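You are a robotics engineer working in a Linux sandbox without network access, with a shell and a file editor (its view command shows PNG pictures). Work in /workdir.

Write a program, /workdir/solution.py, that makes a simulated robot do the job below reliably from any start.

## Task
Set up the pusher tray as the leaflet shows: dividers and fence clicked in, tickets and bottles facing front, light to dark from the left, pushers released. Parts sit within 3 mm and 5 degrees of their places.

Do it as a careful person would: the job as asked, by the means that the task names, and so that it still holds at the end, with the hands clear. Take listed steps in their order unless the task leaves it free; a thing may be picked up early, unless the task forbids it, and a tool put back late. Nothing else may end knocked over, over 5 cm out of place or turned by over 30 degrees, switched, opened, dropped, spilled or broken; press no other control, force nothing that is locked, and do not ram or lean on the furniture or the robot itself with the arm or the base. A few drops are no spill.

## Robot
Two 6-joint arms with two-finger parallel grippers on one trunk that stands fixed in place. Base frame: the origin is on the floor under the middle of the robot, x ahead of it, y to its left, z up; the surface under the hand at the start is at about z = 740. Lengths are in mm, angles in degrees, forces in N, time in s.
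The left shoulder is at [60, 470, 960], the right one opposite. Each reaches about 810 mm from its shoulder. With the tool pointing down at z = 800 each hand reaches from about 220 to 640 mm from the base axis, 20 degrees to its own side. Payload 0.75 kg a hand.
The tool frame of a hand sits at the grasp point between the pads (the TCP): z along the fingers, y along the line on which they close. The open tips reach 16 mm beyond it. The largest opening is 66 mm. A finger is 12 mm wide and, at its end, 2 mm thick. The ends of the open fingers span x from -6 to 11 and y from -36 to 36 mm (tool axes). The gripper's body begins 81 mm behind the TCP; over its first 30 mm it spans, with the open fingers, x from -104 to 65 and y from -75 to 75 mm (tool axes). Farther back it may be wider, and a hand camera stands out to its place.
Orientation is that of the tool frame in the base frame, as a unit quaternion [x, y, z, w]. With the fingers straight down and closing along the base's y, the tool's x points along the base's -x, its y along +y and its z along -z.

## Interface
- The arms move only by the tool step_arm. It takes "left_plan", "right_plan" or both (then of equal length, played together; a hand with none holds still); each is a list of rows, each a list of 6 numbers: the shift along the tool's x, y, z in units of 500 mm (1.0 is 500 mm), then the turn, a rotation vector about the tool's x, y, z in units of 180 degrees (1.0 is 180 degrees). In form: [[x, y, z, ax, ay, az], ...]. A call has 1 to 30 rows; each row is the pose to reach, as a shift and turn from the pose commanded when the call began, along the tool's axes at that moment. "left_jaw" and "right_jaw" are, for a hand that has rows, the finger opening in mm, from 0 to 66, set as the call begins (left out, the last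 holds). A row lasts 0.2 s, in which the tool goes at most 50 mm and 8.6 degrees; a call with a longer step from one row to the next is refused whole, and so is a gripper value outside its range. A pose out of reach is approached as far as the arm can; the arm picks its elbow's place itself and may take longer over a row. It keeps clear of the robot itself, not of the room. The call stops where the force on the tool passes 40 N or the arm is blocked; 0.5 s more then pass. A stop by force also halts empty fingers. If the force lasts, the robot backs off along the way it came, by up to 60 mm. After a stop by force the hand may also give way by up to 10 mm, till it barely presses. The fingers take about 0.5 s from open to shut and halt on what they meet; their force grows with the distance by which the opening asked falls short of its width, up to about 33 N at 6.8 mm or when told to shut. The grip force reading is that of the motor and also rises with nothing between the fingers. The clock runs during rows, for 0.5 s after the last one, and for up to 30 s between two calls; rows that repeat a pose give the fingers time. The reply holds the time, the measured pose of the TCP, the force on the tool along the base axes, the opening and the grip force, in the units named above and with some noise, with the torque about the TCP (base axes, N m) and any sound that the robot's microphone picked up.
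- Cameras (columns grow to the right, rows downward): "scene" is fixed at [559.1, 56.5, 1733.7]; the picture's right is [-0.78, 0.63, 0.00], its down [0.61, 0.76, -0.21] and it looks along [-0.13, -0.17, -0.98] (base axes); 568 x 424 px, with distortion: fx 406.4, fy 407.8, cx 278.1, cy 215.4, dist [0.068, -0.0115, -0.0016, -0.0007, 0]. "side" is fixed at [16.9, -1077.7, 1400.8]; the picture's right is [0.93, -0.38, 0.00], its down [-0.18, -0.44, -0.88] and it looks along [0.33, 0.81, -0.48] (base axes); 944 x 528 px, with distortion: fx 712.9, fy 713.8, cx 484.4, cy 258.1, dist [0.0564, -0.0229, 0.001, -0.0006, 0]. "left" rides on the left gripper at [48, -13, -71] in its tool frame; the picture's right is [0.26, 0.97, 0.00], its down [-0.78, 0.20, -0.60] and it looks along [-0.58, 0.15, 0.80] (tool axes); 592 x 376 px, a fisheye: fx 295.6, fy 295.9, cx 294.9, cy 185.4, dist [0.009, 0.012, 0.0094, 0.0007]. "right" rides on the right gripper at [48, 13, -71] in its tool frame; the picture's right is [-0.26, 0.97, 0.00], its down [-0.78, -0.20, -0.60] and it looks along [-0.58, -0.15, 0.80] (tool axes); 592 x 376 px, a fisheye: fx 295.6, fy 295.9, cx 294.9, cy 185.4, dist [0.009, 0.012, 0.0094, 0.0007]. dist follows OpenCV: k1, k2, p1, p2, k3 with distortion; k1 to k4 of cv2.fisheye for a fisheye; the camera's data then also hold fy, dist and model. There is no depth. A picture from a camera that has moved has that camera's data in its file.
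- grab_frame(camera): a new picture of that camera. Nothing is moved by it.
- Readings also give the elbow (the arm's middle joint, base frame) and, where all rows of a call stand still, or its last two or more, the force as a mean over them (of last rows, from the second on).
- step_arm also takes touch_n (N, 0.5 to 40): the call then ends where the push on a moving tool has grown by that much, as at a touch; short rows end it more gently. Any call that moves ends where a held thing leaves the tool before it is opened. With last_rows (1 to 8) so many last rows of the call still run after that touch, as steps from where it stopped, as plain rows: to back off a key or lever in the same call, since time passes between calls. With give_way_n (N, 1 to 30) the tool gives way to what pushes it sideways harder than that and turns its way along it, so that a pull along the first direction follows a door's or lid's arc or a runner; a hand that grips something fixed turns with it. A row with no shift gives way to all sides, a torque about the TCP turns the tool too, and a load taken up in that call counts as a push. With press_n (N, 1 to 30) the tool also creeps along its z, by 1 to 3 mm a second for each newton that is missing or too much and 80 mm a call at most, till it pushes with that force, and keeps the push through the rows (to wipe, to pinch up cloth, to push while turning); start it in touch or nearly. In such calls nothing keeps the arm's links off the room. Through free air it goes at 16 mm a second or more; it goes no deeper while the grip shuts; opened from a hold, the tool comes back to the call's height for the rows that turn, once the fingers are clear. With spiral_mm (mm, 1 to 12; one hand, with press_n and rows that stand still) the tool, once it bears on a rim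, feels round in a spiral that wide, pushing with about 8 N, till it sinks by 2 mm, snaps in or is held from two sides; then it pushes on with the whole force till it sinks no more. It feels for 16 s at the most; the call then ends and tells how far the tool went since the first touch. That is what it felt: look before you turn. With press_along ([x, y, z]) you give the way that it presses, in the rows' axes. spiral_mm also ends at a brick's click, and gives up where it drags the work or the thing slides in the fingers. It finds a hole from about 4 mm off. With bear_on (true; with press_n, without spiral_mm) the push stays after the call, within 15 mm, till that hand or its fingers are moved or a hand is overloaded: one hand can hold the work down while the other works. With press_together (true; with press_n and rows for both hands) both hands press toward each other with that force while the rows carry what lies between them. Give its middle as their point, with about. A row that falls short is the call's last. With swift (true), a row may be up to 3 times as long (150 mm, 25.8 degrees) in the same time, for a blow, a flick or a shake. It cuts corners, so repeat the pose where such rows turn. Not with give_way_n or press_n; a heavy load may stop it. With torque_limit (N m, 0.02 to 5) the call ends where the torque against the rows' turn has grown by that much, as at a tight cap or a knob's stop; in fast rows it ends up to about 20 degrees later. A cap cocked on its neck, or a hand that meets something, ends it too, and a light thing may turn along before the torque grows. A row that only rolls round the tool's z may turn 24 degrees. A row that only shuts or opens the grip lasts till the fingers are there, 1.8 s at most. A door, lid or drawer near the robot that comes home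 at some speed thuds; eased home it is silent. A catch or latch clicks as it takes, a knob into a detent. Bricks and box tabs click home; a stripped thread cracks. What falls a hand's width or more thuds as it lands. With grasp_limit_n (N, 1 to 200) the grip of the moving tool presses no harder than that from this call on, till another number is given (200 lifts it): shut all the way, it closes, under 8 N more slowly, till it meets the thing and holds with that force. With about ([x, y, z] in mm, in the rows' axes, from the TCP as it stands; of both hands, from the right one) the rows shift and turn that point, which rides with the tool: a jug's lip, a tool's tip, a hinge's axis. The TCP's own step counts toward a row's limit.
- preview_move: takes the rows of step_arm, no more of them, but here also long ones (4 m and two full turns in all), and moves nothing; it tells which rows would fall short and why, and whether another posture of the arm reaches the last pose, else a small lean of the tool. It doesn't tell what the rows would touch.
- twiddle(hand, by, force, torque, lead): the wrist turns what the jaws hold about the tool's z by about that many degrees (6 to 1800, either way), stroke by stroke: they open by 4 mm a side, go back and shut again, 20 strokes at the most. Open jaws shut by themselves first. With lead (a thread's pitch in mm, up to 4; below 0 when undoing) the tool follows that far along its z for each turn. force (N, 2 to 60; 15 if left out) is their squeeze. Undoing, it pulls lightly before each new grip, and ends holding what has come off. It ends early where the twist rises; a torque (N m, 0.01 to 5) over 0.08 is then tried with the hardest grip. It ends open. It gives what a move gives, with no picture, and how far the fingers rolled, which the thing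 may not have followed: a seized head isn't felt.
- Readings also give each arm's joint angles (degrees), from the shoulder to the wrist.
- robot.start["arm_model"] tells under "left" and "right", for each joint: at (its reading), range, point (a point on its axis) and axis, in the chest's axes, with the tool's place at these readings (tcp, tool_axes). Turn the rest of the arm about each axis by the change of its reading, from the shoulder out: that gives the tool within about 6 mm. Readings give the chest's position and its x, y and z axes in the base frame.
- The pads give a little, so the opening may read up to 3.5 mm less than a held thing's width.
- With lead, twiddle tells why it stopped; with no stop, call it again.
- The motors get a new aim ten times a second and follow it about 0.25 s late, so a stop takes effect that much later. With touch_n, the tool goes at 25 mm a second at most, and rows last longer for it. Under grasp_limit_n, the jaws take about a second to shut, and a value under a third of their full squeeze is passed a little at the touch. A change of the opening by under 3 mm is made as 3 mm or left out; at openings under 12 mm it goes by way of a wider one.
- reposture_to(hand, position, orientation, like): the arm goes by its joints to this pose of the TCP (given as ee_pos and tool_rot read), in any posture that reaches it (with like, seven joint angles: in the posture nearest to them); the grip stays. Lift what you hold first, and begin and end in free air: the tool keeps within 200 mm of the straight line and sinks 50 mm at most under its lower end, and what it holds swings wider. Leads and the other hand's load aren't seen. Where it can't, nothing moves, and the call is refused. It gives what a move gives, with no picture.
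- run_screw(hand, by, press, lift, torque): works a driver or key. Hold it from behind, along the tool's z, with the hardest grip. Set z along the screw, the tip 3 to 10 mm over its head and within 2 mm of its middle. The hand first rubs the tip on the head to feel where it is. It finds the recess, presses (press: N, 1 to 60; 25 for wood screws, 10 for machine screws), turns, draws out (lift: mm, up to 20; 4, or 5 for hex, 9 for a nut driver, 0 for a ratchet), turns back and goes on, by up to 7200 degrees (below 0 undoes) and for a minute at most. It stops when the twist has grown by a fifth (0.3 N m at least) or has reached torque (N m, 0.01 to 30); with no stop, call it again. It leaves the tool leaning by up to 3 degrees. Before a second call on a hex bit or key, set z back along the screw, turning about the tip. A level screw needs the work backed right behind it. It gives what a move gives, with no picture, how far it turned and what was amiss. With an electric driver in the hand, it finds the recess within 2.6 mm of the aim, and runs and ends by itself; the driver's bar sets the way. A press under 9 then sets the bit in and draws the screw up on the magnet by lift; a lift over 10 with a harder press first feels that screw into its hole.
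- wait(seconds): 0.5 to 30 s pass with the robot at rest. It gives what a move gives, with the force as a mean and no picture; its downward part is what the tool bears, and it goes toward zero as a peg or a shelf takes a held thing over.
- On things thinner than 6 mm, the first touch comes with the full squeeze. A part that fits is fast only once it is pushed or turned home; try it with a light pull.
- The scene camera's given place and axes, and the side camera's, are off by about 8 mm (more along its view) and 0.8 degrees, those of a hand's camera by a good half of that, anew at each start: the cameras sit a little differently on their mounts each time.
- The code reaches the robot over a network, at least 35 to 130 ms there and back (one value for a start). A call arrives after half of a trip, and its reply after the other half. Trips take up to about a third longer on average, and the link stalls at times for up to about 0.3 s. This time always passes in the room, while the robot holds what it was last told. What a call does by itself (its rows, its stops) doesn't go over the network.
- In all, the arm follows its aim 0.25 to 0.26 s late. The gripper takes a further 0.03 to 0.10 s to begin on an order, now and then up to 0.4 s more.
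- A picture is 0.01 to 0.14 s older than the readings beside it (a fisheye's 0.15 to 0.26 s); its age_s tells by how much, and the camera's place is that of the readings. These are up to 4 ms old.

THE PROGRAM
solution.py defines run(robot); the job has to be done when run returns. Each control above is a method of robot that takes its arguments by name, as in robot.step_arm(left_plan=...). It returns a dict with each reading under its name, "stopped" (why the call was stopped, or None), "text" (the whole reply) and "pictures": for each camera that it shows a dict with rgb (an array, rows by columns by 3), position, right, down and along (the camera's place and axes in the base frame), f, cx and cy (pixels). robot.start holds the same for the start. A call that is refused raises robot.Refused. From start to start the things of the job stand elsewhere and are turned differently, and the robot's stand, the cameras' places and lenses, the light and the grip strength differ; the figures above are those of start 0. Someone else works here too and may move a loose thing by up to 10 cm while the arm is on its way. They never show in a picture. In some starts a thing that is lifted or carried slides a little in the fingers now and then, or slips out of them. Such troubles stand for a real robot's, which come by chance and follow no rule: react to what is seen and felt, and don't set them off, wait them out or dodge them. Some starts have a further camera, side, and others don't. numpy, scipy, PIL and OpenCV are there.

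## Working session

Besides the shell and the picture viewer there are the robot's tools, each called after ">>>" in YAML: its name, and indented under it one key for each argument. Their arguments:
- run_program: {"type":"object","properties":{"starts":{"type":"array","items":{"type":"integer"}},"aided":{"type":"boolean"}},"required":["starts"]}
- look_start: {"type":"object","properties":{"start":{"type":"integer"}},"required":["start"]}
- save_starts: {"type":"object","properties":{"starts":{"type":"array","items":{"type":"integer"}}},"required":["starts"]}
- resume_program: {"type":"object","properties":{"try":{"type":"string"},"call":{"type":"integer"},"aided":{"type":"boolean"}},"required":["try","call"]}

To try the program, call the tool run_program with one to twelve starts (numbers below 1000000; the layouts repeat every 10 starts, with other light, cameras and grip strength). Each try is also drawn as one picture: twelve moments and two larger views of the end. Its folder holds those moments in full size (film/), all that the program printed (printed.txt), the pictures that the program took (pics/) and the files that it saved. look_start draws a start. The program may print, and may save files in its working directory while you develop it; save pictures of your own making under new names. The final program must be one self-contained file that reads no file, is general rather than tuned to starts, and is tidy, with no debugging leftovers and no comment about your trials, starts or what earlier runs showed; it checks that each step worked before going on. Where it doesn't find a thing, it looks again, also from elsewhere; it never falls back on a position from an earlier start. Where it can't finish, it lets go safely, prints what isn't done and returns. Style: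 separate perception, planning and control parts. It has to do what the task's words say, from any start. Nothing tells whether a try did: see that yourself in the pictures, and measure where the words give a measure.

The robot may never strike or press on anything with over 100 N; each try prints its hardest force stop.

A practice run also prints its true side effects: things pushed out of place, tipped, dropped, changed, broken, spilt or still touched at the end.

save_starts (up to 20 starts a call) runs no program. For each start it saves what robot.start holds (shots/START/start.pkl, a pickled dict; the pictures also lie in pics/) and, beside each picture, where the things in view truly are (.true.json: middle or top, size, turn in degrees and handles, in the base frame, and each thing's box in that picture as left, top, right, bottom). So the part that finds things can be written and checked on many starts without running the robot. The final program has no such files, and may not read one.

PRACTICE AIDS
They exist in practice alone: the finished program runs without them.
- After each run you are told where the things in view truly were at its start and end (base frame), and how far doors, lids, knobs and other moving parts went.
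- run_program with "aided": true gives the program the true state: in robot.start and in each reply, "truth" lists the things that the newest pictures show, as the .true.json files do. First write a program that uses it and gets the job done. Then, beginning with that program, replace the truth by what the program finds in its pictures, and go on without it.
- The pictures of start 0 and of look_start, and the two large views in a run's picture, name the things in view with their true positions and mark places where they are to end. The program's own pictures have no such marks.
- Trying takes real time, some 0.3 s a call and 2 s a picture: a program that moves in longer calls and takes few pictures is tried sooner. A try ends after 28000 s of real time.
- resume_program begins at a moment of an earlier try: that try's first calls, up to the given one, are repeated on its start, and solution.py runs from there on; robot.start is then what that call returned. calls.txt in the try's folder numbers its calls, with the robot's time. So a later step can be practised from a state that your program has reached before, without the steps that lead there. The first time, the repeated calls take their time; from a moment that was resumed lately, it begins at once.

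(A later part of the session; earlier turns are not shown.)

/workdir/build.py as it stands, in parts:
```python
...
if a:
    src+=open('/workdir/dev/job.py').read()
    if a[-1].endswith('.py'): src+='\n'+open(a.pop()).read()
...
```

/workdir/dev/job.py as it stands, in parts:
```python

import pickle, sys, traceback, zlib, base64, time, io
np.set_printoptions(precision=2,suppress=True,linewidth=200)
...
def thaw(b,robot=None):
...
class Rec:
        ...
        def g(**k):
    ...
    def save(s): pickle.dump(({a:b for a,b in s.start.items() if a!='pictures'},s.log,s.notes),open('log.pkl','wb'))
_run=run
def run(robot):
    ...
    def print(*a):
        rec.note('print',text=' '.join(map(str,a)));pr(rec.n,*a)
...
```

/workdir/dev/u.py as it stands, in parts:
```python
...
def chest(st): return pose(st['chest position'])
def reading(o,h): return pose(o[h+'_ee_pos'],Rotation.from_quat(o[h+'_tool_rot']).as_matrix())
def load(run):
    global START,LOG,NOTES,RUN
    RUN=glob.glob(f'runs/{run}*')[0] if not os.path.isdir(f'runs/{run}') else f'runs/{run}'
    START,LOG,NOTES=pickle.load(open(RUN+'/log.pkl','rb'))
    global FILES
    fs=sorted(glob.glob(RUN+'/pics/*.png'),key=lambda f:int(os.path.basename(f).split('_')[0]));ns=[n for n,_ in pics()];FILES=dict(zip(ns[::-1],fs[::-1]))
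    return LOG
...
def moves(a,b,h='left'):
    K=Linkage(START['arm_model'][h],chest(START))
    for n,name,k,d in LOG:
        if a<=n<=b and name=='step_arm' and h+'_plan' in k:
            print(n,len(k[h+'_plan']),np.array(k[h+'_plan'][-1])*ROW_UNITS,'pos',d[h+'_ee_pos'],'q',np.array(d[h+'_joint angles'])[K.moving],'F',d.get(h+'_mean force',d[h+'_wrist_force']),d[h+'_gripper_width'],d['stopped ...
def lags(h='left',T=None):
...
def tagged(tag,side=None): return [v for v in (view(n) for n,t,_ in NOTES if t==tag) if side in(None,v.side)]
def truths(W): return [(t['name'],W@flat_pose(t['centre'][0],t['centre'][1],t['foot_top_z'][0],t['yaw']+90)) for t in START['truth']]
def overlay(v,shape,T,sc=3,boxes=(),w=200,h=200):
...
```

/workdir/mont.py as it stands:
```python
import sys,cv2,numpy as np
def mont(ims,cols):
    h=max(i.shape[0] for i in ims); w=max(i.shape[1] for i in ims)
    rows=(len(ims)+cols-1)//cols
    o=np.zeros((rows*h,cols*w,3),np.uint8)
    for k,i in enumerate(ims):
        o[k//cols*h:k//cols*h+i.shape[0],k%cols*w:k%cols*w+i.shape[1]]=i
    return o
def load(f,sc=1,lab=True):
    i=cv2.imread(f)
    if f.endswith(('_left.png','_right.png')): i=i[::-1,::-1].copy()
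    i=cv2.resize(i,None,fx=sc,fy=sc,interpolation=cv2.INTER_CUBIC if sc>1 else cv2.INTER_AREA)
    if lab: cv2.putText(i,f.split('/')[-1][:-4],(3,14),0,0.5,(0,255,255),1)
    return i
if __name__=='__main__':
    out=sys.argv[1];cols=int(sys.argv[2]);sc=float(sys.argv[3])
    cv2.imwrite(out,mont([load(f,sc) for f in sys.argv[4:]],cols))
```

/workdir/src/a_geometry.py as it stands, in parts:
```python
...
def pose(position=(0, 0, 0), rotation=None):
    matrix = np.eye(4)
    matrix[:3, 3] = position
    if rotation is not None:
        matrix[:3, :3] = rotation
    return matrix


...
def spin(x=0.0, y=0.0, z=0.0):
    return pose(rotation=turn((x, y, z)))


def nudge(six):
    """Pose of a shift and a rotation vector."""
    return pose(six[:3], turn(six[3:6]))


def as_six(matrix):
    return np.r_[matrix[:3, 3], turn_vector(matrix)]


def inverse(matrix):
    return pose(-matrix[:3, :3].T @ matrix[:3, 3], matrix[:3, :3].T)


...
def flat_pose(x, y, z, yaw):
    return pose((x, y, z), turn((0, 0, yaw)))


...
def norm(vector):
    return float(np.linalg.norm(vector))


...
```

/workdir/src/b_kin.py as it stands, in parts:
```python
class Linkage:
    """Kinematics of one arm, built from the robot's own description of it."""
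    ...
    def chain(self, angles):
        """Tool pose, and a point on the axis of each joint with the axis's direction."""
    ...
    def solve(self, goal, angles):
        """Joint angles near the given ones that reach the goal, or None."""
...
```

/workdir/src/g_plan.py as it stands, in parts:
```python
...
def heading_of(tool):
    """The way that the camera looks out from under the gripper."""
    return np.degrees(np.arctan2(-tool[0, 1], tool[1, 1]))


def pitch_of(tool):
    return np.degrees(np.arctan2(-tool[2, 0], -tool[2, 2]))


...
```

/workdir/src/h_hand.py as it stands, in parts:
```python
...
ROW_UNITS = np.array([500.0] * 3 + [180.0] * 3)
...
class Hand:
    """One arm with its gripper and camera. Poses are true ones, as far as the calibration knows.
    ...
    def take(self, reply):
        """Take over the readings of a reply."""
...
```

```bash
cd /workdir && cat >> dev/u.py <<'E'
_j=open('/workdir/dev/job.py').read();exec(_j[_j.index('import pickle'):_j.index('_run=run')])
def job(tag):
    return thaw([x for x in NOTES if x[1]=='check '+tag][-1][2]['state'])
def tpose(t):
    T=flat_pose(t['centre'][0],t['centre'][1],t['foot_top_z'][0],t['yaw']+90)
    return T@spin(z=-90) if 'ticket' in t['name'] else T
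def truth_at(n):
    for m,name,k,d in LOG[::-1]:
        if m<=n and 'truth' in d: return d['truth']
    return START.get('truth',[])
def W0():
    S=[thaw(x[2]['state']).scene for x in NOTES if x[1].startswith('check')][0]
    return S.tray@inverse(tpose([t for t in START['truth'] if 'tray' in t['name']][0])) if 'truth' in START else np.eye(4)
def story(a=0,b=9999,mv=False):
    W=W0();ev=[(n,1,t,k) for n,t,k in NOTES]+[(n,0,name,(k,d)) for n,name,k,d in LOG];ev.sort(key=lambda e:e[:2])
    f1=lambda x:' '.join('%.1f'%v for v in x)
    for n,_,t,k in ev:
        if not a<=n<=b: continue
        if t=='fit':
            c=[W@tpose(x) for x in truth_at(n) if k['shape'] in x['name']];e=''
            if c:
                T=min(c,key=lambda T:norm((T-k['pose'])[:3,3]));e=as_six(inverse(T)@k['pose']) if (inverse(T)@k['pose'])[0,0]>0 else as_six(inverse(T@spin(z=180))@k['pose']);e=f1(e) if norm(e[:3])<25 else ''
            print(n,'  ',k['shape'],k['by'][0] if k['by'][0]!='measure' else k['by'][1],'%.2f/%d'%(k['share'],k['n']),'| d',f1(as_six(inverse(k['guess'])@k['pose'])),'| err',e)
        elif t=='pick': print(n,'PICK',k['side'],k['thing'],'->',k['slot'],'p%.0f h%.0f'%(pitch_of(k['grasp']),heading_of(k['grasp'])),f1(k['pose'][:3,3]))
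        elif t=='print': print(n,'PRINT',k['text'])
        elif t=='step_arm':
            k,d=k;s='left' if 'left_plan' in k else 'right'
            if d['stopped'] or 'heard' in d or mv:
                print(n,d['stack'][1:3],f1(d['tool'][:3,3]) if 'tool' in d else '','miss '+f1(np.r_[(d['tool']-d['goal'])[:3,3]]) if 'goal' in d and 'tool' in d else '','F',f1(d.get(s+'_mean force',d[s+'_wrist_force'])),'w',d[s+'_gripper_width'],d.get('heard',''),(d['stopped'] or '')[:120])
E
cat > dev/s.py <<'E'
exec(open('/workdir/dev/u.py').read())
load(sys.argv[1]);story(int(sys.argv[2]),int(sys.argv[3]),len(sys.argv)>4)
E
python3 dev/s.py 010_start30 232 262 m; python3 dev/s.py 010_start34 76 999 | cut -c1-110 | head -130
```

```text
232 ['w', 'follow'] 414.1 7.9 823.3 miss 0.7 0.2 0.9 F 0.9 -1.6 -5.7 w 15.7  
233 ['w', 'follow'] 336.5 3.1 864.6 miss -1.6 -2.2 1.3 F 4.6 -12.1 -2.5 w 66.1  
234    tray measure_tray 0.97/233 | d -1.3 0.1 0.2 -0.1 0.1 0.1 | err -1.2 0.4 0.1 -0.1 -0.0 -0.1
234    divider put 0.99/92 | d -0.9 0.1 -0.1 0.2 -0.3 -0.1 | err 0.5 -0.5 -0.1 0.3 -0.2 -0.2
234 PICK left fence -> fence p20 h-0 389.3 219.7 740.0
235 ['w', 'follow'] 389.9 295.5 863.4 miss 0.3 0.8 3.4 F 7.6 -3.0 -3.0 w 66.1  
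236    fence pick 0.98/132 | d -1.5 -0.0 0.3 -0.2 -0.1 -0.2 | err 
237 ['w', 'grip'] 389.9 294.7 863.6  F 7.2 -2.8 -2.4 w 33.9  
238 ['w', 'follow'] 389.8 222.1 818.0 miss 0.4 0.8 0.7 F -5.5 4.2 3.0 w 33.9  
239    fence pick 0.82/223 | d -0.2 0.1 0.4 -0.0 0.0 0.2 | err 
240 ['w', 'follow'] 390.2 221.4 810.5 miss 0.6 -0.1 0.8 F 1.2 0.3 4.2 w 16.1  
241 ['w', 'follow'] 390.6 221.4 786.0 miss 1.0 -0.2 0.3 F 1.2 0.6 3.5 w 16.1  
242 ['w', 'grip'] 389.6 221.6 785.7  F -2.8 2.1 3.9 w 1.8  
243 ['w', 'follow'] 390.1 221.1 811.6 miss 0.6 -0.5 0.9 F -0.3 -0.7 -6.3 w 1.8  
244 ['w', 'follow'] 390.8 221.1 841.9 miss 0.7 0.0 0.3 F 0.1 -0.5 -6.5 w 1.8  
245 ['w', 'follow'] 315.8 2.2 848.6 miss -3.1 1.0 -4.7 F -4.8 8.8 1.8 w 1.8  
246    fence measure_grasp 0.80/40 | d -0.1 -0.4 -0.7 -0.1 0.2 -0.0 | err 
246    tray measure_tray 0.70/241 | d -0.4 -0.2 -0.2 -0.1 -0.2 -0.0 | err -0.4 -0.2 -0.2 -0.1 -0.2 -0.0
247 ['w', 'follow'] 316.4 1.7 850.5 miss 0.6 -0.5 -0.5 F -0.7 0.9 -6.0 w 1.8  
248 ['w', 'follow'] 320.1 -72.8 845.7 miss -0.8 1.3 -5.3 F -5.9 11.5 0.3 w 1.8  
249 ['w', 'follow'] 320.0 -74.2 821.0 miss -0.9 -0.1 0.0 F -0.3 -1.3 1.9 w 1.8  
250 ['w', 'follow'] 319.3 -73.0 808.4  F -6.1 10.2 1.8 w 1.8  
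251 ['w', 'follow'] 321.7 -74.2 811.7 miss 0.7 -0.0 0.7 F 4.9 -7.9 -4.6 w 1.8  
252    fence measure_grasp 0.90/40 | d -0.1 -0.3 -0.8 -0.2 0.1 -0.1 | err 
252    tray measure_tray 0.75/463 | d 0.1 0.4 0.1 0.1 0.1 0.0 | err -0.3 0.1 -0.0 0.0 -0.1 0.0
253 ['w', 'follow'] 320.7 -74.1 805.8  F -3.0 3.3 2.2 w 1.8  
254 ['w', 'follow'] 320.8 -75.0 808.9  F 5.1 -9.1 -5.5 w 1.8  
255 ['w', 'follow'] 320.4 -72.6 806.7  F -2.8 3.9 -2.0 w 1.8  
256 ['w', 'follow'] 321.3 -75.4 809.0  F -0.9 0.2 -2.1 w 1.8  
257 ['w', 'follow'] 321.5 -74.4 808.6 miss 0.3 -0.4 1.4 F -0.1 -1.7 -0.6 w 1.8  
258 ['w', 'follow'] 321.9 -75.9 802.9 miss 0.7 -2.0 4.7 F -6.1 8.9 5.7 w 1.8  
259 ['w', 'lean'] 322.0 -75.5 800.8  F 2.4 -4.1 10.8 w 1.8  
260 ['w', 'lean'] 322.1 -75.4 800.7  F -0.3 -0.8 17.2 w 1.8  
261 ['w', 'lean'] 322.1 -75.5 800.4  F -4.0 5.5 23.8 w 1.8  
262 ['w', 'lean'] 322.1 -75.7 800.2  F 3.1 -6.8 31.0 w 1.8  
76    divider pick 0.92/121 | d -0.3 -0.2 -0.6 0.2 -0.1 -0.1 | err 
80    divider pick 0.85/183 | d -0.1 -0.0 -0.2 0.0 0.0 0.0 | err 
87    divider measure_grasp 1.00/17 | d 0.1 0.3 0.2 0.2 -0.2 -0.0 | err 
87    tray measure_tray 0.89/237 | d -0.3 0.7 0.0 0.1 -0.0 0.0 | err -0.3 0.7 0.0 0.1 -0.0 0.0
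92    divider measure_grasp 1.00/17 | d 0.1 0.3 0.4 0.2 -0.2 0.0 | err 
92    tray measure_tray 0.84/424 | d 0.6 0.0 0.3 0.2 -0.1 -0.1 | err 0.2 0.7 0.3 0.3 -0.1 -0.1
100    tray measure_tray 0.95/262 | d -1.5 0.2 -0.1 -0.0 0.2 0.0 | err -1.3 0.8 0.2 0.3 0.1 -0.1
100    divider put 0.97/91 | d -1.0 -0.1 0.4 0.1 -0.2 0.0 | err 
101 PICK right divider -> divider 4 p20 h180 386.6 17.5 752.4
103    divider pick 0.97/93 | d 0.0 -0.2 0.5 -0.3 0.0 -0.0 | err 
107    divider pick 0.97/154 | d 0.2 0.0 0.2 -0.1 -0.1 -0.1 | err 
116    divider measure_grasp 0.61/31 | d -0.2 -0.0 -0.6 0.1 0.4 -0.1 | err 
116    tray measure_tray 0.90/258 | d 0.5 0.0 0.4 -0.0 -0.0 0.1 | err 0.5 0.0 0.4 -0.0 -0.0 0.1
121    divider measure_grasp 0.58/31 | d -0.1 -0.0 -0.6 0.1 0.2 -0.1 | err 
121    tray measure_tray 0.87/440 | d -0.0 0.0 -0.1 0.1 0.1 -0.0 | err 0.5 0.0 0.3 0.1 0.1 0.1
127 ['w', 'lean'] 417.8 -135.7 788.8  F -0.8 -0.2 19.3 w 1.7 snap 
132    tray measure_tray 0.92/273 | d -0.6 -0.5 -0.1 -0.1 -0.1 -0.0 | err -0.1 -0.5 0.2 -0.1 0.0 0.0
132    divider put 0.97/92 | d -0.5 -0.3 -0.1 -0.0 -0.3 0.0 | err 
133 PICK left divider -> divider 1 p10 h180 520.2 144.9 740.0
135    divider pick 0.81/91 | d 1.0 -0.3 -0.1 -0.2 0.0 -0.1 | err 1.8 -0.9 -0.1 -0.2 0.0 0.1
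139    divider pick 0.81/151 | d -0.0 -0.2 -0.8 0.1 -0.2 0.1 | err 1.7 -1.1 -0.8 -0.1 -0.2 0.2
146    divider measure_grasp 1.00/17 | d 0.1 0.2 0.3 0.2 -0.1 -0.0 | err 0.4 0.7 0.4 0.1 -0.2 0.7
146    tray measure_tray 0.87/236 | d -0.1 0.7 -0.1 0.1 0.1 -0.0 | err -0.1 0.7 -0.1 0.1 0.1 -0.0
153    divider measure_grasp 1.00/17 | d 0.1 0.3 0.3 0.2 -0.1 0.0 | err 1.1 0.4 -0.5 0.3 -0.3 0.0
153    tray measure_tray 0.83/428 | d -0.2 0.2 0.3 0.1 0.1 0.0 | err -0.3 1.0 0.2 0.2 0.1 0.0
165    tray measure_tray 0.98/250 | d -0.8 -0.3 -0.1 -0.0 0.0 -0.1 | err -1.1 0.7 0.1 0.2 0.2 -0.1
165    divider put 1.00/121 | d -0.8 -0.2 0.1 0.4 -0.2 0.1 | err 0.6 0.3 -0.5 0.2 -0.4 -0.0
166 PICK right divider -> divider 3 p20 h180 386.4 17.6 752.1
168    divider pick 0.98/92 | d 0.1 -0.2 0.7 -0.5 0.0 0.0 | err -0.3 0.7 -0.2 -0.1 -0.2 0.1
174    divider pick 0.97/153 | d 0.1 -0.1 0.1 -0.3 -0.1 -0.1 | err -0.2 0.6 -0.0 -0.3 -0.3 0.0
182    divider measure_grasp 0.60/30 | d -0.1 0.1 -0.6 0.2 0.1 0.0 | err -1.7 0.6 0.5 -0.1 0.5 0.8
182    tray measure_tray 0.94/206 | d 0.8 0.1 0.4 0.2 -0.1 -0.0 | err 0.8 0.1 0.4 0.2 -0.1 -0.0
187    divider measure_grasp 0.63/30 | d -0.3 -0.2 -1.7 0.1 0.6 -0.2 | err -1.4 0.6 1.3 0.2 0.7 0.0
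187    tray measure_tray 0.92/397 | d -0.1 -0.1 -0.1 -0.0 0.1 -0.1 | err 0.7 0.1 0.4 0.1 -0.0 -0.1
195 ['w', 'lean'] 406.9 -84.7 790.2  F -0.0 -0.6 16.7 w 1.7 snap 
200    tray measure_tray 0.86/316 | d -0.0 -0.3 -0.4 -0.1 0.1 0.1 | err 0.7 -0.2 0.0 0.1 0.1 0.0
200    divider put 0.98/92 | d 0.1 -0.2 0.1 -0.0 -0.2 -0.1 | err -1.2 0.4 0.0 -0.1 -0.3 -0.1
201 PICK left divider -> divider 2 p35 h180 566.2 218.2 740.0
203    divider pick 0.85/96 | d 0.7 -0.3 -0.5 0.1 -0.1 -0.0 | err 1.8 -1.2 -0.5 0.1 -0.1 -0.3
207    divider pick 0.69/155 | d -0.1 -0.2 -0.2 0.0 -0.1 0.2 | err 1.7 -1.4 -0.7 0.1 -0.2 -0.1
218    divider measure_grasp 0.52/33 | d -0.1 -0.1 0.3 -0.1 0.2 0.0 | err -0.3 -0.0 -0.4 -0.1 0.2 0.2
218    tray measure_tray 0.93/233 | d -0.1 0.6 0.0 0.0 0.1 -0.1 | err -0.1 0.6 0.0 0.0 0.1 -0.1
226    divider measure_grasp 0.61/33 | d -0.2 -0.2 0.1 -0.2 0.4 0.0 | err -0.5 -0.6 0.1 -0.3 0.2 -0.2
226    tray measure_tray 0.78/406 | d -0.4 0.1 -0.0 -0.2 0.2 0.1 | err -0.5 0.8 0.0 -0.2 0.3 -0.0
230 ['w', 'lean'] 395.3 -33.4 786.0  F 4.0 -9.8 17.6 w 1.7 snap 
235    tray measure_tray 0.93/338 | d 0.5 -0.2 0.2 0.1 -0.1 -0.1 | err -0.0 0.6 0.2 -0.0 0.2 -0.1
235    divider put 0.94/95 | d 0.0 0.0 -0.1 -0.4 -0.1 0.1 | err 0.3 -0.4 -0.0 -0.3 -0.3 -0.0
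235 PICK left divider -> divider 1 p10 h-0 547.3 291.9 740.0
237    divider pick 0.87/121 | d -0.3 0.3 -0.4 -0.1 0.2 -0.0 | err -3.1 0.1 -0.4 -0.1 0.2 -0.2
240    divider pick 0.84/183 | d -0.0 0.0 0.0 -0.0 0.0 0.0 | err -3.1 0.1 -0.4 -0.1 0.2 -0.2
248    divider measure_grasp 1.00/18 | d -0.1 -0.3 0.1 -0.2 0.1 0.0 | err 0.1 -0.4 0.3 -0.3 0.0 0.0
248    tray measure_tray 0.74/234 | d -0.0 0.4 0.1 0.0 -0.0 -0.0 | err -0.0 0.4 0.1 0.0 -0.0 -0.0
253    divider measure_grasp 1.00/18 | d 0.2 -0.4 -1.5 0.0 -0.3 0.1 | err -0.7 -0.3 2.7 -0.1 -0.3 -0.2
253    tray measure_tray 0.75/411 | d 0.0 -0.0 -0.4 -0.2 0.2 0.1 | err 0.0 0.4 -0.3 -0.2 0.2 0.1
257 ['w', 'lean'] 384.9 17.5 790.9  F -3.1 5.1 18.8 w 1.7 snap 
262    tray measure_tray 0.97/227 | d -0.9 0.2 0.5 0.3 -0.0 -0.2 | err -0.9 0.6 0.2 0.2 0.1 -0.2
262    divider put 0.97/91 | d 0.7 -0.1 -0.2 -0.1 0.1 -0.1 | err -0.2 0.2 0.1 0.0 0.2 -0.2
262 PICK left fence -> fence p20 h-0 385.3 223.3 740.0
264    fence pick 0.99/132 | d -0.6 0.4 0.7 -0.1 -0.2 -0.1 | err 
267    fence pick 0.99/221 | d 0.0 -0.0 -0.1 -0.0 -0.1 -0.0 | err 
274    fence measure_grasp 0.83/41 | d -0.3 -0.3 0.1 -0.1 0.4 -0.1 | err 
274    tray measure_tray 0.70/248 | d 0.1 -0.2 0.6 0.1 -0.1 0.1 | err 0.1 -0.2 0.6 0.1 -0.1 0.1
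279    fence measure_grasp 0.85/40 | d -0.2 -0.3 0.3 -0.1 0.3 -0.0 | err 
279    tray measure_tray 0.60/484 | d -0.2 1.1 -0.0 0.3 0.1 -0.1 | err -0.0 0.9 0.6 0.4 0.1 -0.0
286 ['w', 'lean'] 308.9 -77.3 797.7  F 0.5 -1.1 23.6 w 1.7 snap 
291    tray measure_tray 0.82/366 | d 0.0 -0.2 -0.4 -0.4 -0.1 0.0 | err -0.0 0.6 0.2 0.1 0.0 -0.0
291    fence put 0.99/129 | d -0.8 0.5 0.3 -0.2 -0.6 0.1 | err 
291 PICK left cocoa ticket -> cocoa ticket p25 h-0 318.3 267.2 745.0
293    ticket pick 0.95/37 | d 1.5 -0.2 0.2 0.0 0.0 0.2 | err 1.5 -1.1 0.2 0.0 0.0 0.1
296    ticket pick 0.92/83 | d -0.0 0.1 0.3 -0.1 0.0 0.1 | err 1.5 -1.0 0.5 -0.0 0.1 0.1
304    ticket measure_grasp 0.63/19 | d -0.0 -0.0 0.2 -0.0 0.1 -0.0 | err 0.8 -0.2 0.4 0.0 0.1 0.2
304    tray measure_tray 0.68/303 | d 0.2 0.4 0.5 -0.1 -0.1 0.2 | err 0.2 0.4 0.5 -0.1 -0.1 0.2
307    ticket measure_grasp 0.79/19 | d 0.1 0.1 0.3 0.0 -0.2 0.0 | err 0.3 0.6 1.1 -0.2 0.2 0.3
307    tray measure_tray 0.75/442 | d -0.1 0.4 0.3 0.3 -0.1 0.1 | err 0.2 0.8 0.8 0.2 -0.2 0.3
319    tray measure_tray 0.67/281 | d 0.0 -0.2 -0.3 -0.2 0.1 -0.1 | err 0.2 0.5 0.5 -0.0 -0.1 0.2
319    ticket put 0.70/30 | d -0.1 -1.6 -0.2 1.3 -0.1 0.7 | err 0.6 -2.0 2.2 1.4 -0.1 0.9
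319 PICK left tan ticket -> tan ticket p15 h-0 278.2 132.3 745.0
321    ticket pick 1.00/49 | d 0.7 0.1 0.0 0.0 0.0 -0.5 | err 2.3 -0.3 0.0 0.0 0.0 0.3
325    ticket pick 0.96/98 | d 0.1 0.2 -0.1 -0.0 0.0 0.4 | err 2.4 -0.1 -0.1 -0.0 0.1 0.7
331    ticket measure_grasp 0.83/18 | d -0.2 0.2 0.9 -0.0 0.1 -0.0 | err 0.8 -0.3 0.4 -0.2 0.6 0.5
331    tray measure_tray 0.80/210 | d 0.5 -0.3 0.4 -0.1 -0.1 0.0 | err 0.5 -0.3 0.4 -0.1 -0.1 0.0
337    ticket measure_grasp 0.76/17 | d 0.0 0.0 0.3 0.0 0.2 -0.0 | err 0.2 1.0 -0.3 0.1 0.2 0.0
337    tray measure_tray 0.80/426 | d -0.3 0.5 0.5 0.1 0.2 -0.1 | err 0.2 0.2 0.9 -0.0 0.1 -0.0
346    tray measure_tray 0.85/269 | d -0.1 0.1 -0.5 -0.0 -0.1 0.1 | err 0.1 0.3 0.4 -0.1 -0.1 0.1
346    ticket put 0.96/49 | d 0.5 1.2 0.3 -0.8 0.2 -0.0 | err 1.2 0.6 2.5 -0.7 0.1 0.1
346 PICK left ivory ticket -> ivory ticket p5 h-0 298.1 199.5 745.0
348    ticket pick 0.82/49 | d 0.7 -0.1 0.1 -0.1 0.0 -1.0 | err 1.5 -1.4 0.1 -0.1 0.0 -0.0
351    ticket pick 0.85/98 | d -0.4 0.0 0.7 -0.1 -0.0 0.5 | err 1.2 -1.4 0.8 -0.2 -0.0 0.4
358    ticket measure_grasp 0.81/16 | d -0.0 0.1 0.4 -0.0 0.1 -0.0 | err 0.5 -0.0 1.0 -0.3 0.4 0.7
358    tray measure_tray 0.73/149 | d 1.4 -1.1 -0.0 -0.1 0.0 0.1 | err 1.4 -1.1 -0.0 -0.1 0.0 0.1
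363    ticket measure_grasp 0.81/16 | d 0.1 0.0 0.3 -0.0 -0.1 0.0 | err 1.1 -0.2 1.2 -0.1 -0.2 0.1
363    tray measure_tray 0.50/354 | d 1.9 -0.7 -1.2 -0.2 -0.1 -0.0 | err 3.3 -1.7 -1.3 -0.3 -0.1 0.0
371    tray measure_tray 0.91/280 | d -2.6 1.0 1.1 -0.1 -0.1 0.1 | err 0.7 -0.7 -0.1 -0.3 -0.2 0.1
371    ticket put 0.73/49 | d -0.0 0.0 0.1 -0.4 -0.1 -0.1 | err 2.6 -0.2 1.2 -0.1 -0.4 -0.1
372 PICK right ivory bottle -> ivory bottle 1 p-0 h-0 350.0 -234.1 740.0
374    bottle pick 0.89/111 | d 0.8 0.1 -0.2 0.1 0.1 -1.2 | err 2.0 -1.4 -0.2 0.1 0.1 -0.2
379    bottle pick 0.85/221 | d -0.1 0.1 0.2 0.0 -0.1 0.3 | err 1.8 -1.3 -0.0 0.2 0.0 0.1
388    bottle measure_grasp 0.84/83 | d -0.4 -0.8 0.0 -0.4 0.7 0.8 | err -1.4 -1.9 -0.2 -1.0 1.4 1.3
388    tray measure_tray 0.97/173 | d 0.1 0.0 -0.1 0.1 0.0 0.1 | err 0.1 0.0 -0.1 0.1 0.0 0.1
390    bottle measure_grasp 0.78/83 | d 0.4 -0.3 -0.2 -0.1 -0.2 -0.6 | err -0.0 -1.8 -0.5 0.0 -0.2 1.3
390    tray measure_tray 0.95/347 | d -0.1 -0.1 -0.1 0.1 0.0 -0.0 | err -0.0 -0.1 -0.2 0.2 0.1 0.1
401    tray measure_tray 0.82/427 | d -0.2 0.1 0.4 0.0 -0.1 -0.0 | err -0.2 -0.0 0.1 0.2 -0.0 0.1
401    bottle put 0.54/103 | d 1.8 1.4 -0.2 0.5 -0.1 -0.4 | err 0.5 -0.1 0.1 0.7 -0.0 4.7
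401 PICK right tan bottle -> tan bottle 1 p-0 h-0 448.5 -236.3 740.0
403    bottle pick 0.99/111 | d 0.3 -0.1 -0.4 0.1 0.1 -1.2 | err 1.1 -0.5 -0.4 0.1 0.1 0.7
407    bottle pick 0.76/221 | d -0.1 0.5 -0.3 -0.0 0.1 -0.2 | err 1.0 0.1 -0.7 0.0 0.2 0.5
416    bottle measure_grasp 0.91/81 | d 1.0 -0.9 0.9 -0.4 0.1 0.5 | err 1.5 -1.5 -0.8 -0.3 -0.2 0.4
416    tray measure_tray 0.94/123 | d 0.6 -0.1 -0.1 0.1 -0.0 -0.0 | err 0.6 -0.1 -0.1 0.1 -0.0 -0.0
418    bottle measure_grasp 0.96/81 | d 0.0 -0.1 -0.0 -0.1 -0.0 -0.0 | err 1.1 -1.4 -0.4 -0.1 -0.1 0.8
418    tray measure_tray 0.87/252 | d -0.2 0.0 0.1 0.0 -0.0 0.0 | err 0.4 -0.1 0.0 0.1 -0.1 0.0
429    tray measure_tray 0.70/343 | d 0.6 -1.8 -0.5 0.0 0.3 -0.0 | err 1.0 -1.9 -0.5 0.2 0.2 0.0
429    bottle put 0.71/96 | d 0.5 -0.5 0.5 0.3 -0.8 -0.7 | err 0.8 -2.0 0.2 0.4 -0.6 0.3
429 PICK right cocoa bottle -> cocoa bottle 1 p-0 h-0 386.9 -301.8 740.0
431    bottle pick 0.93/83 | d 0.5 0.1 -0.4 0.3 0.0 2.1 | err 2.3 -0.4 -0.4 0.3 0.0 0.3
435    bottle pick 0.72/193 | d 0.1 0.1 -0.3 -0.0 0.2 -0.2 | err 2.4 -0.4 -0.7 0.2 0.3 0.2
444    bottle measure_grasp 0.96/80 | d -0.0 -0.4 0.5 -0.2 0.3 0.4 | err 0.8 -1.2 -0.1 -0.1 0.2 0.4
444    tray measure_tray 0.85/142 | d 0.3 -0.3 -0.3 0.1 0.1 0.0 | err 0.3 -0.3 -0.3 0.1 0.1 0.0
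447    bottle measure_grasp 0.95/81 | d 0.1 -0.0 0.2 -0.0 -0.1 0.0 | err 1.7 -0.8 -0.3 -0.2 -0.0 0.8
447    tray measure_tray 0.90/274 | d -0.1 -0.2 0.0 -0.0 -0.0 0.0 | err 0.2 -0.4 -0.2 0.1 0.1 0.0
460    tray measure_tray 0.79/290 | d -0.5 -0.2 0.6 -0.1 -0.1 -0.0 | err -0.3 -0.6 0.3 -0.0 -0.0 0.0
460    bottle put 0.59/80 | d 0.1 -0.9 -0.2 0.7 -0.2 -0.1 | err 1.1 -0.3 0.1 0.7 -0.2 1.0
460 PICK right ivory bottle -> ivory bottle 2 p5 h-0 507.1 -301.4 740.0
462    bottle pick 0.92/112 | d 0.6 0.7 -0.3 0.1 0.1 -2.1 | err 2.6 0.2 -0.3 0.1 0.1 0.7
465    bottle pick 0.86/214 | d -0.2 -0.1 -0.0 0.0 0.1 0.1 | err 2.3 0.1 -0.3 0.1 0.2 0.8
473    bottle measure_grasp 0.87/87 | d 0.1 -0.3 0.3 -0.0 0.2 0.5 | err -0.4 -1.9 -1.0 -0.3 0.5 0.4
473    tray measure_tray 0.98/133 | d 0.0 -0.2 -0.4 0.1 -0.0 0.1 | err 0.0 -0.2 -0.4 0.1 -0.0 0.1
476    bottle measure_grasp 0.90/87 | d -0.0 0.3 -0.0 0.2 0.0 -0.2 | err 0.3 -0.7 -0.2 0.3 -0.2 0.7
476    tray measure_tray 0.95/263 | d -0.1 0.1 0.2 0.1 -0.0 -0.0 | err -0.1 -0.1 -0.2 0.1 -0.1 0.1
493    tray measure_tray 0.81/326 | d 0.2 -0.1 0.1 0.0 0.1 -0.0 | err 0.0 -0.2 -0.0 0.1 0.0 0.0
493    bottle put 0.65/49 | d 0.5 -0.4 0.2 -0.1 -0.2 0.2 | err -0.0 -1.8 0.3 0.0 -0.1 1.2
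```

View /workdir/runs/010_start34/film.png

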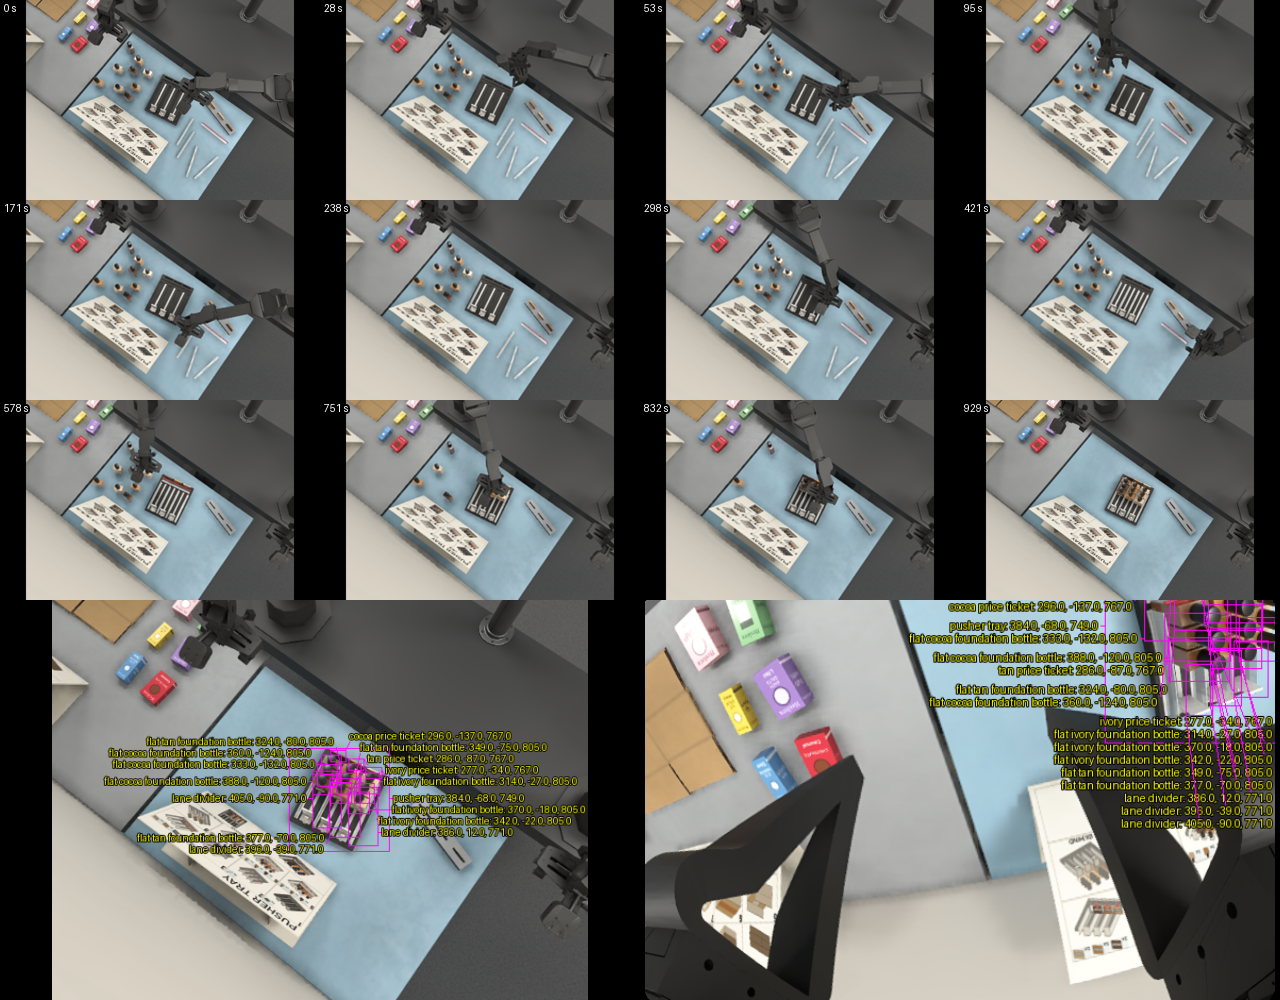

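```bash
cd /workdir && cat > dev/l1.py <<'E'
exec(open('/workdir/dev/u.py').read())
def lagdata(run,h):
    load(run);K=Linkage(START['arm_model'][h],chest(START));T=K.home_tool;out=[];prev=None;H=Hand.__new__(Hand);H.side=h;H.read_links=K
    for n,name,k,d in LOG:
        if name=='reposture_to' and k['hand']==h: T=pose(k['position'],Rotation.from_quat(k['orientation']).as_matrix());H.take(d);prev=H.angles;pc=K.solve(T,prev);continue
        if not(name=='step_arm' and h+'_plan' in k): continue
        T0=T;T=T0@nudge(np.array(k[h+'_plan'][-1])*ROW_UNITS);H.take(d);q=H.angles
        if d['stopped']: T=reading(d,h)
        qc=K.solve(T,q)
        rows=k[h+'_plan'];q2=K.solve(T0@nudge(np.array(rows[max(len(rows)-3,0)])*ROW_UNITS),q)
        P=K.chain(q);free='goal' in d or d['stack'][2]=='follow'
        out.append(dict(n=n,q=q,qc=qc,dq=q-prev,dc=qc-pc,last=qc-q2,tool=P[0],pts=P[1],axes=P[2],st=d['stack'],w=d[h+'_gripper_width'],z=d['tool'][2,3] if 'tool' in d else 0,F=np.r_[d[h+'_wrist_force'],d[h+'_torque']],rows=len(rows),goal=d.get('goal')));prev=q;pc=qc
    return out
def grav(r):
    # moments of unit weights at elbow, wrist and tool about each joint
    W=[r['pts'][2],r['pts'][4],r['tool'][:3,3]]
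    return np.array([[np.cross(w-r['pts'][j],(0,0,-1))@r['axes'][j]/500*(j<lim) for w,lim in zip(W,(2,4,6))] for j in range(6)])
if __name__=='__main__':
  for run in('010_start30','010_start31','010_start34'):
    for h in('left','right'):
        D=[r for r in lagdata(run,h) if r['st'][2]=='follow' and r['z']>803];print(run,h,len(D))
        for j in range(6):
            S=[r for r in D if abs(r['dq'][j])>.15 and (np.sign(r['last'][j])==np.sign(r['dq'][j]) or r['rows']<4)]
            s=np.array([np.sign(r['dq'][j]) for r in S]);y=np.array([r['qc'][j]-r['q'][j] for r in S]);g=np.array([grav(r)[j] for r in S]);big=np.array([abs(r['dq'][j])>3 for r in S])
            gs=g[:,1] if j<3 else g[:,2]
            A=np.c_[np.ones(len(s)),gs,s,s*(np.abs(gs)-np.abs(gs).mean()),s*big];x=np.linalg.solve(A.T@A+1e-3*np.eye(5),A.T@y);e=y-A@x
            print('  j',j,len(S),'c,g,s,sg,sbig',x,'res %.3f small %.3f'%(e.std(),e[~big].std()),'g %.2f+-%.2f'%(gs.mean(),gs.std()))
E
python3 dev/l1.py
```

```text
010_start30 left 67
  j 0 38 c,g,s,sg,sbig [ 0.01  0.    0.31  0.   -0.12] res 0.155 small 0.085 g 0.00+-0.00
  j 1 63 c,g,s,sg,sbig [ 0.28 -1.54  0.78  0.85 -0.04] res 0.152 small 0.135 g 0.94+-0.17
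  j 2 57 c,g,s,sg,sbig [-0.09 -1.06  0.27  0.22  0.22] res 0.281 small 0.272 g 0.53+-0.05
  j 3 59 c,g,s,sg,sbig [-0.03 -1.74  0.05  1.53  0.06] res 0.216 small 0.210 g 0.03+-0.10
  j 4 64 c,g,s,sg,sbig [ 0.07 -0.95  0.09  0.26  0.03] res 0.249 small 0.204 g 0.05+-0.06
  j 5 61 c,g,s,sg,sbig [0.03 0.   0.18 0.02 0.02] res 0.280 small 0.261 g 0.00+-0.00
010_start30 right 45
  j 0 32 c,g,s,sg,sbig [-0.03  0.    0.13  0.    0.1 ] res 0.144 small 0.241 g 0.00+-0.00
  j 1 42 c,g,s,sg,sbig [ 0.14 -1.36  0.62  0.77 -0.01] res 0.170 small 0.102 g 0.83+-0.19
  j 2 40 c,g,s,sg,sbig [ 0.32 -1.65  0.48  0.38 -0.03] res 0.266 small 0.243 g 0.53+-0.06
  j 3 41 c,g,s,sg,sbig [-0.01 -1.74  0.12  0.37 -0.03] res 0.159 small 0.154 g 0.07+-0.09
  j 4 44 c,g,s,sg,sbig [-0.05 -0.03  0.06  0.08  0.1 ] res 0.214 small 0.231 g 0.01+-0.06
  j 5 42 c,g,s,sg,sbig [-0.07 -0.04  0.29 -0.06  0.09] res 0.209 small 0.075 g -0.00+-0.00
010_start31 left 114
  j 0 61 c,g,s,sg,sbig [-0.02  0.    0.28  0.   -0.06] res 0.156 small 0.069 g 0.00+-0.00
  j 1 100 c,g,s,sg,sbig [ 0.3  -1.62  0.72  0.95  0.04] res 0.188 small 0.184 g 0.94+-0.19
  j 2 85 c,g,s,sg,sbig [ 0.08 -1.2   0.4  -0.05  0.07] res 0.329 small 0.351 g 0.53+-0.06
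  j 3 93 c,g,s,sg,sbig [-0.04 -1.3   0.09  0.57  0.1 ] res 0.219 small 0.235 g 0.01+-0.12
  j 4 103 c,g,s,sg,sbig [ 0.02 -1.7   0.05  0.1   0.07] res 0.260 small 0.277 g 0.05+-0.06
  j 5 101 c,g,s,sg,sbig [-0.03  0.06  0.28 -0.03  0.06] res 0.287 small 0.294 g 0.00+-0.00
010_start31 right 130
  j 0 63 c,g,s,sg,sbig [-0.07  0.    0.26  0.   -0.04] res 0.131 small 0.090 g 0.00+-0.00
  j 1 113 c,g,s,sg,sbig [ 0.22 -1.5   0.74  0.71 -0.05] res 0.169 small 0.163 g 0.87+-0.15
  j 2 113 c,g,s,sg,sbig [ 0.1  -1.37  0.37 -1.55  0.14] res 0.297 small 0.261 g 0.53+-0.04
  j 3 78 c,g,s,sg,sbig [ 0.05 -1.49  0.02  0.1   0.13] res 0.134 small 0.130 g 0.03+-0.05
  j 4 118 c,g,s,sg,sbig [ 0.07 -1.96  0.11 -0.38 -0.02] res 0.231 small 0.220 g 0.03+-0.03
  j 5 91 c,g,s,sg,sbig [-0.1  -0.01  0.19 -0.01  0.11] res 0.207 small 0.197 g -0.00+-0.00
010_start34 left 123
  j 0 73 c,g,s,sg,sbig [-0.04  0.    0.26  0.   -0.08] res 0.144 small 0.092 g 0.00+-0.00
  j 1 108 c,g,s,sg,sbig [ 0.28 -1.62  0.77  0.67  0.  ] res 0.159 small 0.132 g 0.95+-0.18
  j 2 98 c,g,s,sg,sbig [-0.23 -0.43  0.39  0.49  0.13] res 0.273 small 0.275 g 0.54+-0.06
  j 3 102 c,g,s,sg,sbig [-0.02 -1.66  0.09  0.37  0.04] res 0.169 small 0.165 g 0.02+-0.08
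  j 4 114 c,g,s,sg,sbig [-0.08 -0.52  0.06 -0.5   0.07] res 0.288 small 0.320 g 0.06+-0.06
  j 5 99 c,g,s,sg,sbig [ 0.02  0.04  0.21 -0.01  0.13] res 0.218 small 0.206 g 0.00+-0.00
010_start34 right 224
  j 0 96 c,g,s,sg,sbig [ 0.04  0.    0.29  0.   -0.11] res 0.149 small 0.105 g 0.00+-0.00
  j 1 183 c,g,s,sg,sbig [ 0.39 -1.7   0.71  0.66 -0.02] res 0.166 small 0.150 g 0.89+-0.17
  j 2 190 c,g,s,sg,sbig [-0.06 -0.85  0.44 -0.28  0.07] res 0.289 small 0.288 g 0.54+-0.05
  j 3 120 c,g,s,sg,sbig [ 0.02 -1.18  0.03 -0.47  0.09] res 0.145 small 0.130 g 0.04+-0.04
  j 4 199 c,g,s,sg,sbig [-0.12  0.41  0.07  0.61  0.03] res 0.257 small 0.286 g 0.01+-0.03
  j 5 142 c,g,s,sg,sbig [0.04 0.02 0.26 0.05 0.05] res 0.232 small 0.205 g -0.00+-0.00
```

```bash
cd /workdir && cat > dev/l2.py <<'E'
__name__='x';exec(open('/workdir/dev/l1.py').read())
ALL=[];
for run in('010_start30','010_start31','010_start34'):
    for h in('left','right'):
        R=lagdata(run,h)
        for r in R:r['run']=run+h
        ALL+=[r for r in R if r['st'][2]=='follow' and r['z']>803]
        for i,r in enumerate(R):
            if 'click_in' in r['st'] and 'click_in' not in R[i-1]['st']:
                g=R[i-1]['goal'];print(run,r['n'],'hover miss',(np.array([x for x in LOG if x[0]==R[i-2]['n']][0][3]['tool'])-R[i-2]['goal'])[:3,3].round(1),'land',([x for x in LOG if x[0]==R[i-1]['n']][0][3]['tool']-g)[:3,3].round(1),[round(float(x['z']-g[2,3]),1) for x in R[i:i+4] if 'click_in' in x['st']])
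for j in range(6):
    S=[r for r in ALL if abs(r['dq'][j])>.2 and (np.sign(r['last'][j])==np.sign(r['dq'][j]) or r['rows']<4)]
    s=np.array([np.sign(r['dq'][j]) for r in S]);y=np.array([r['qc'][j]-r['q'][j] for r in S]);g=np.array([grav(r)[j] for r in S]);big=np.array([abs(r['dq'][j])>3 for r in S])
    gs=g[:,1] if j<3 else g[:,2]
    for name,A in(('full',np.c_[g,s,s*np.abs(gs),s*big]),('const',np.c_[g,s,s*np.abs(gs),s*big,np.ones(len(s))])):
        x=np.linalg.solve(A.T@A+1e-2*np.eye(A.shape[1]),A.T@y);e=y-A@x
        print(j,name,len(S),x,'res %.3f small %.3f'%(e.std(),e[~big].std()),[round(float(np.mean([a for a,r in zip(e,S) if r['run']==k])),2) for k in sorted({r['run'] for r in S})])
E
python3 dev/l2.py
```

```text
010_start30 201 hover miss [ 0.1 -0.4  1.5] land [-1.  -1.8  3.6] [-1.1]
010_start30 228 hover miss [-0.2  0.   1.1] land [-0.2  0.   0.2] [-0.3, -1.5]
010_start30 259 hover miss [ 0.3 -0.4  1.4] land [ 0.7 -2.   4.7] [2.6, 2.5, 2.2, 2.0]
010_start30 101 hover miss [0.1 0.5 0.1] land [ 1.  -0.3  0.7] [-0.1, -1.1]
010_start30 167 hover miss [-0.5  0.4 -0.2] land [ 1.2 -0.1  0.9] [0.3, -0.7]
010_start31 221 hover miss [ 0.2 -0.5 -0.8] land [ 0.7 -1.6  3.3] [-1.0]
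010_start31 250 hover miss [ 0.1  0.1 -0.2] land [ 0.3 -0.5  1.4] [-1.2, -2.2]
010_start31 280 hover miss [ 1.7 -0.8  0.7] land [ 1.9 -0.4  3.2] [0.1, -1.0]
010_start31 130 hover miss [-0.1 -0.1  0.1] land [ 0.1 -0.1  0.4] [-1.1, -2.1]
010_start31 191 hover miss [-0.4 -0.1 -0.5] land [0.1 0.  1.4] [-1.1, -2.3]
010_start34 229 hover miss [-0.2  0.1 -0.1] land [ 0.6 -0.   0.9] [-0.7, -1.9]
010_start34 256 hover miss [-0.5 -0.  -0.6] land [ 0.1 -0.5  4.3] [4.0, 3.2]
010_start34 284 hover miss [-0.  -0.5 -0.1] land [ 0.5 -0.1  1.4] [-0.0, -0.2, -1.1]
010_start34 126 hover miss [-0.5  0.3 -0.7] land [0.2 0.3 0.3] [-0.0, -1.0]
010_start34 194 hover miss [1.1 0.2 0.2] land [ 0.3 -0.   2. ] [2.0, 1.2]
0 full 341 [ 0.    0.    0.    0.28  0.   -0.08] res 0.157 small 0.132 [0.01, -0.06, -0.02, -0.06, -0.04, 0.04]
0 const 341 [ 0.    0.    0.    0.28  0.   -0.08 -0.02] res 0.157 small 0.132 [0.03, -0.05, -0.01, -0.05, -0.02, 0.06]
1 full 595 [-0.8  -0.9  -0.05  0.11  0.69 -0.01] res 0.169 small 0.161 [0.04, 0.04, -0.0, 0.0, -0.04, -0.0]
1 const 595 [-0.82 -0.88 -0.04  0.11  0.68 -0.01 -0.01] res 0.169 small 0.161 [0.04, 0.04, -0.0, 0.0, -0.04, -0.0]
2 full 567 [ 0.   -0.79 -0.22  0.49 -0.16  0.11] res 0.297 small 0.291 [-0.09, -0.02, -0.0, -0.08, 0.09, 0.04]
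2 const 567 [ 0.   -0.91 -0.25  0.49 -0.18  0.1   0.09] res 0.296 small 0.291 [-0.09, -0.02, -0.0, -0.08, 0.09, 0.04]
3 full 455 [ 0.   -0.   -1.44  0.03  0.38  0.07] res 0.186 small 0.179 [-0.04, -0.02, -0.04, 0.04, -0.02, 0.03]
3 const 455 [ 0.   -0.02 -1.41  0.03  0.38  0.07 -0.01] res 0.186 small 0.179 [-0.04, -0.02, -0.03, 0.05, -0.01, 0.04]
4 full 633 [ 0.    0.   -0.9   0.1  -0.18  0.02] res 0.266 small 0.281 [0.08, -0.04, -0.01, 0.04, -0.05, -0.11]
4 const 633 [ 0.    0.   -0.52  0.09 -0.08  0.04 -0.05] res 0.265 small 0.281 [0.1, 0.0, 0.01, 0.07, -0.03, -0.07]
5 full 517 [0.   0.   0.01 0.25 0.01 0.07] res 0.250 small 0.234 [0.04, -0.07, -0.03, -0.1, 0.03, 0.05]
5 const 517 [ 0.    0.    0.01  0.25  0.01  0.07 -0.  ] res 0.250 small 0.234 [0.05, -0.07, -0.03, -0.09, 0.04, 0.06]
```

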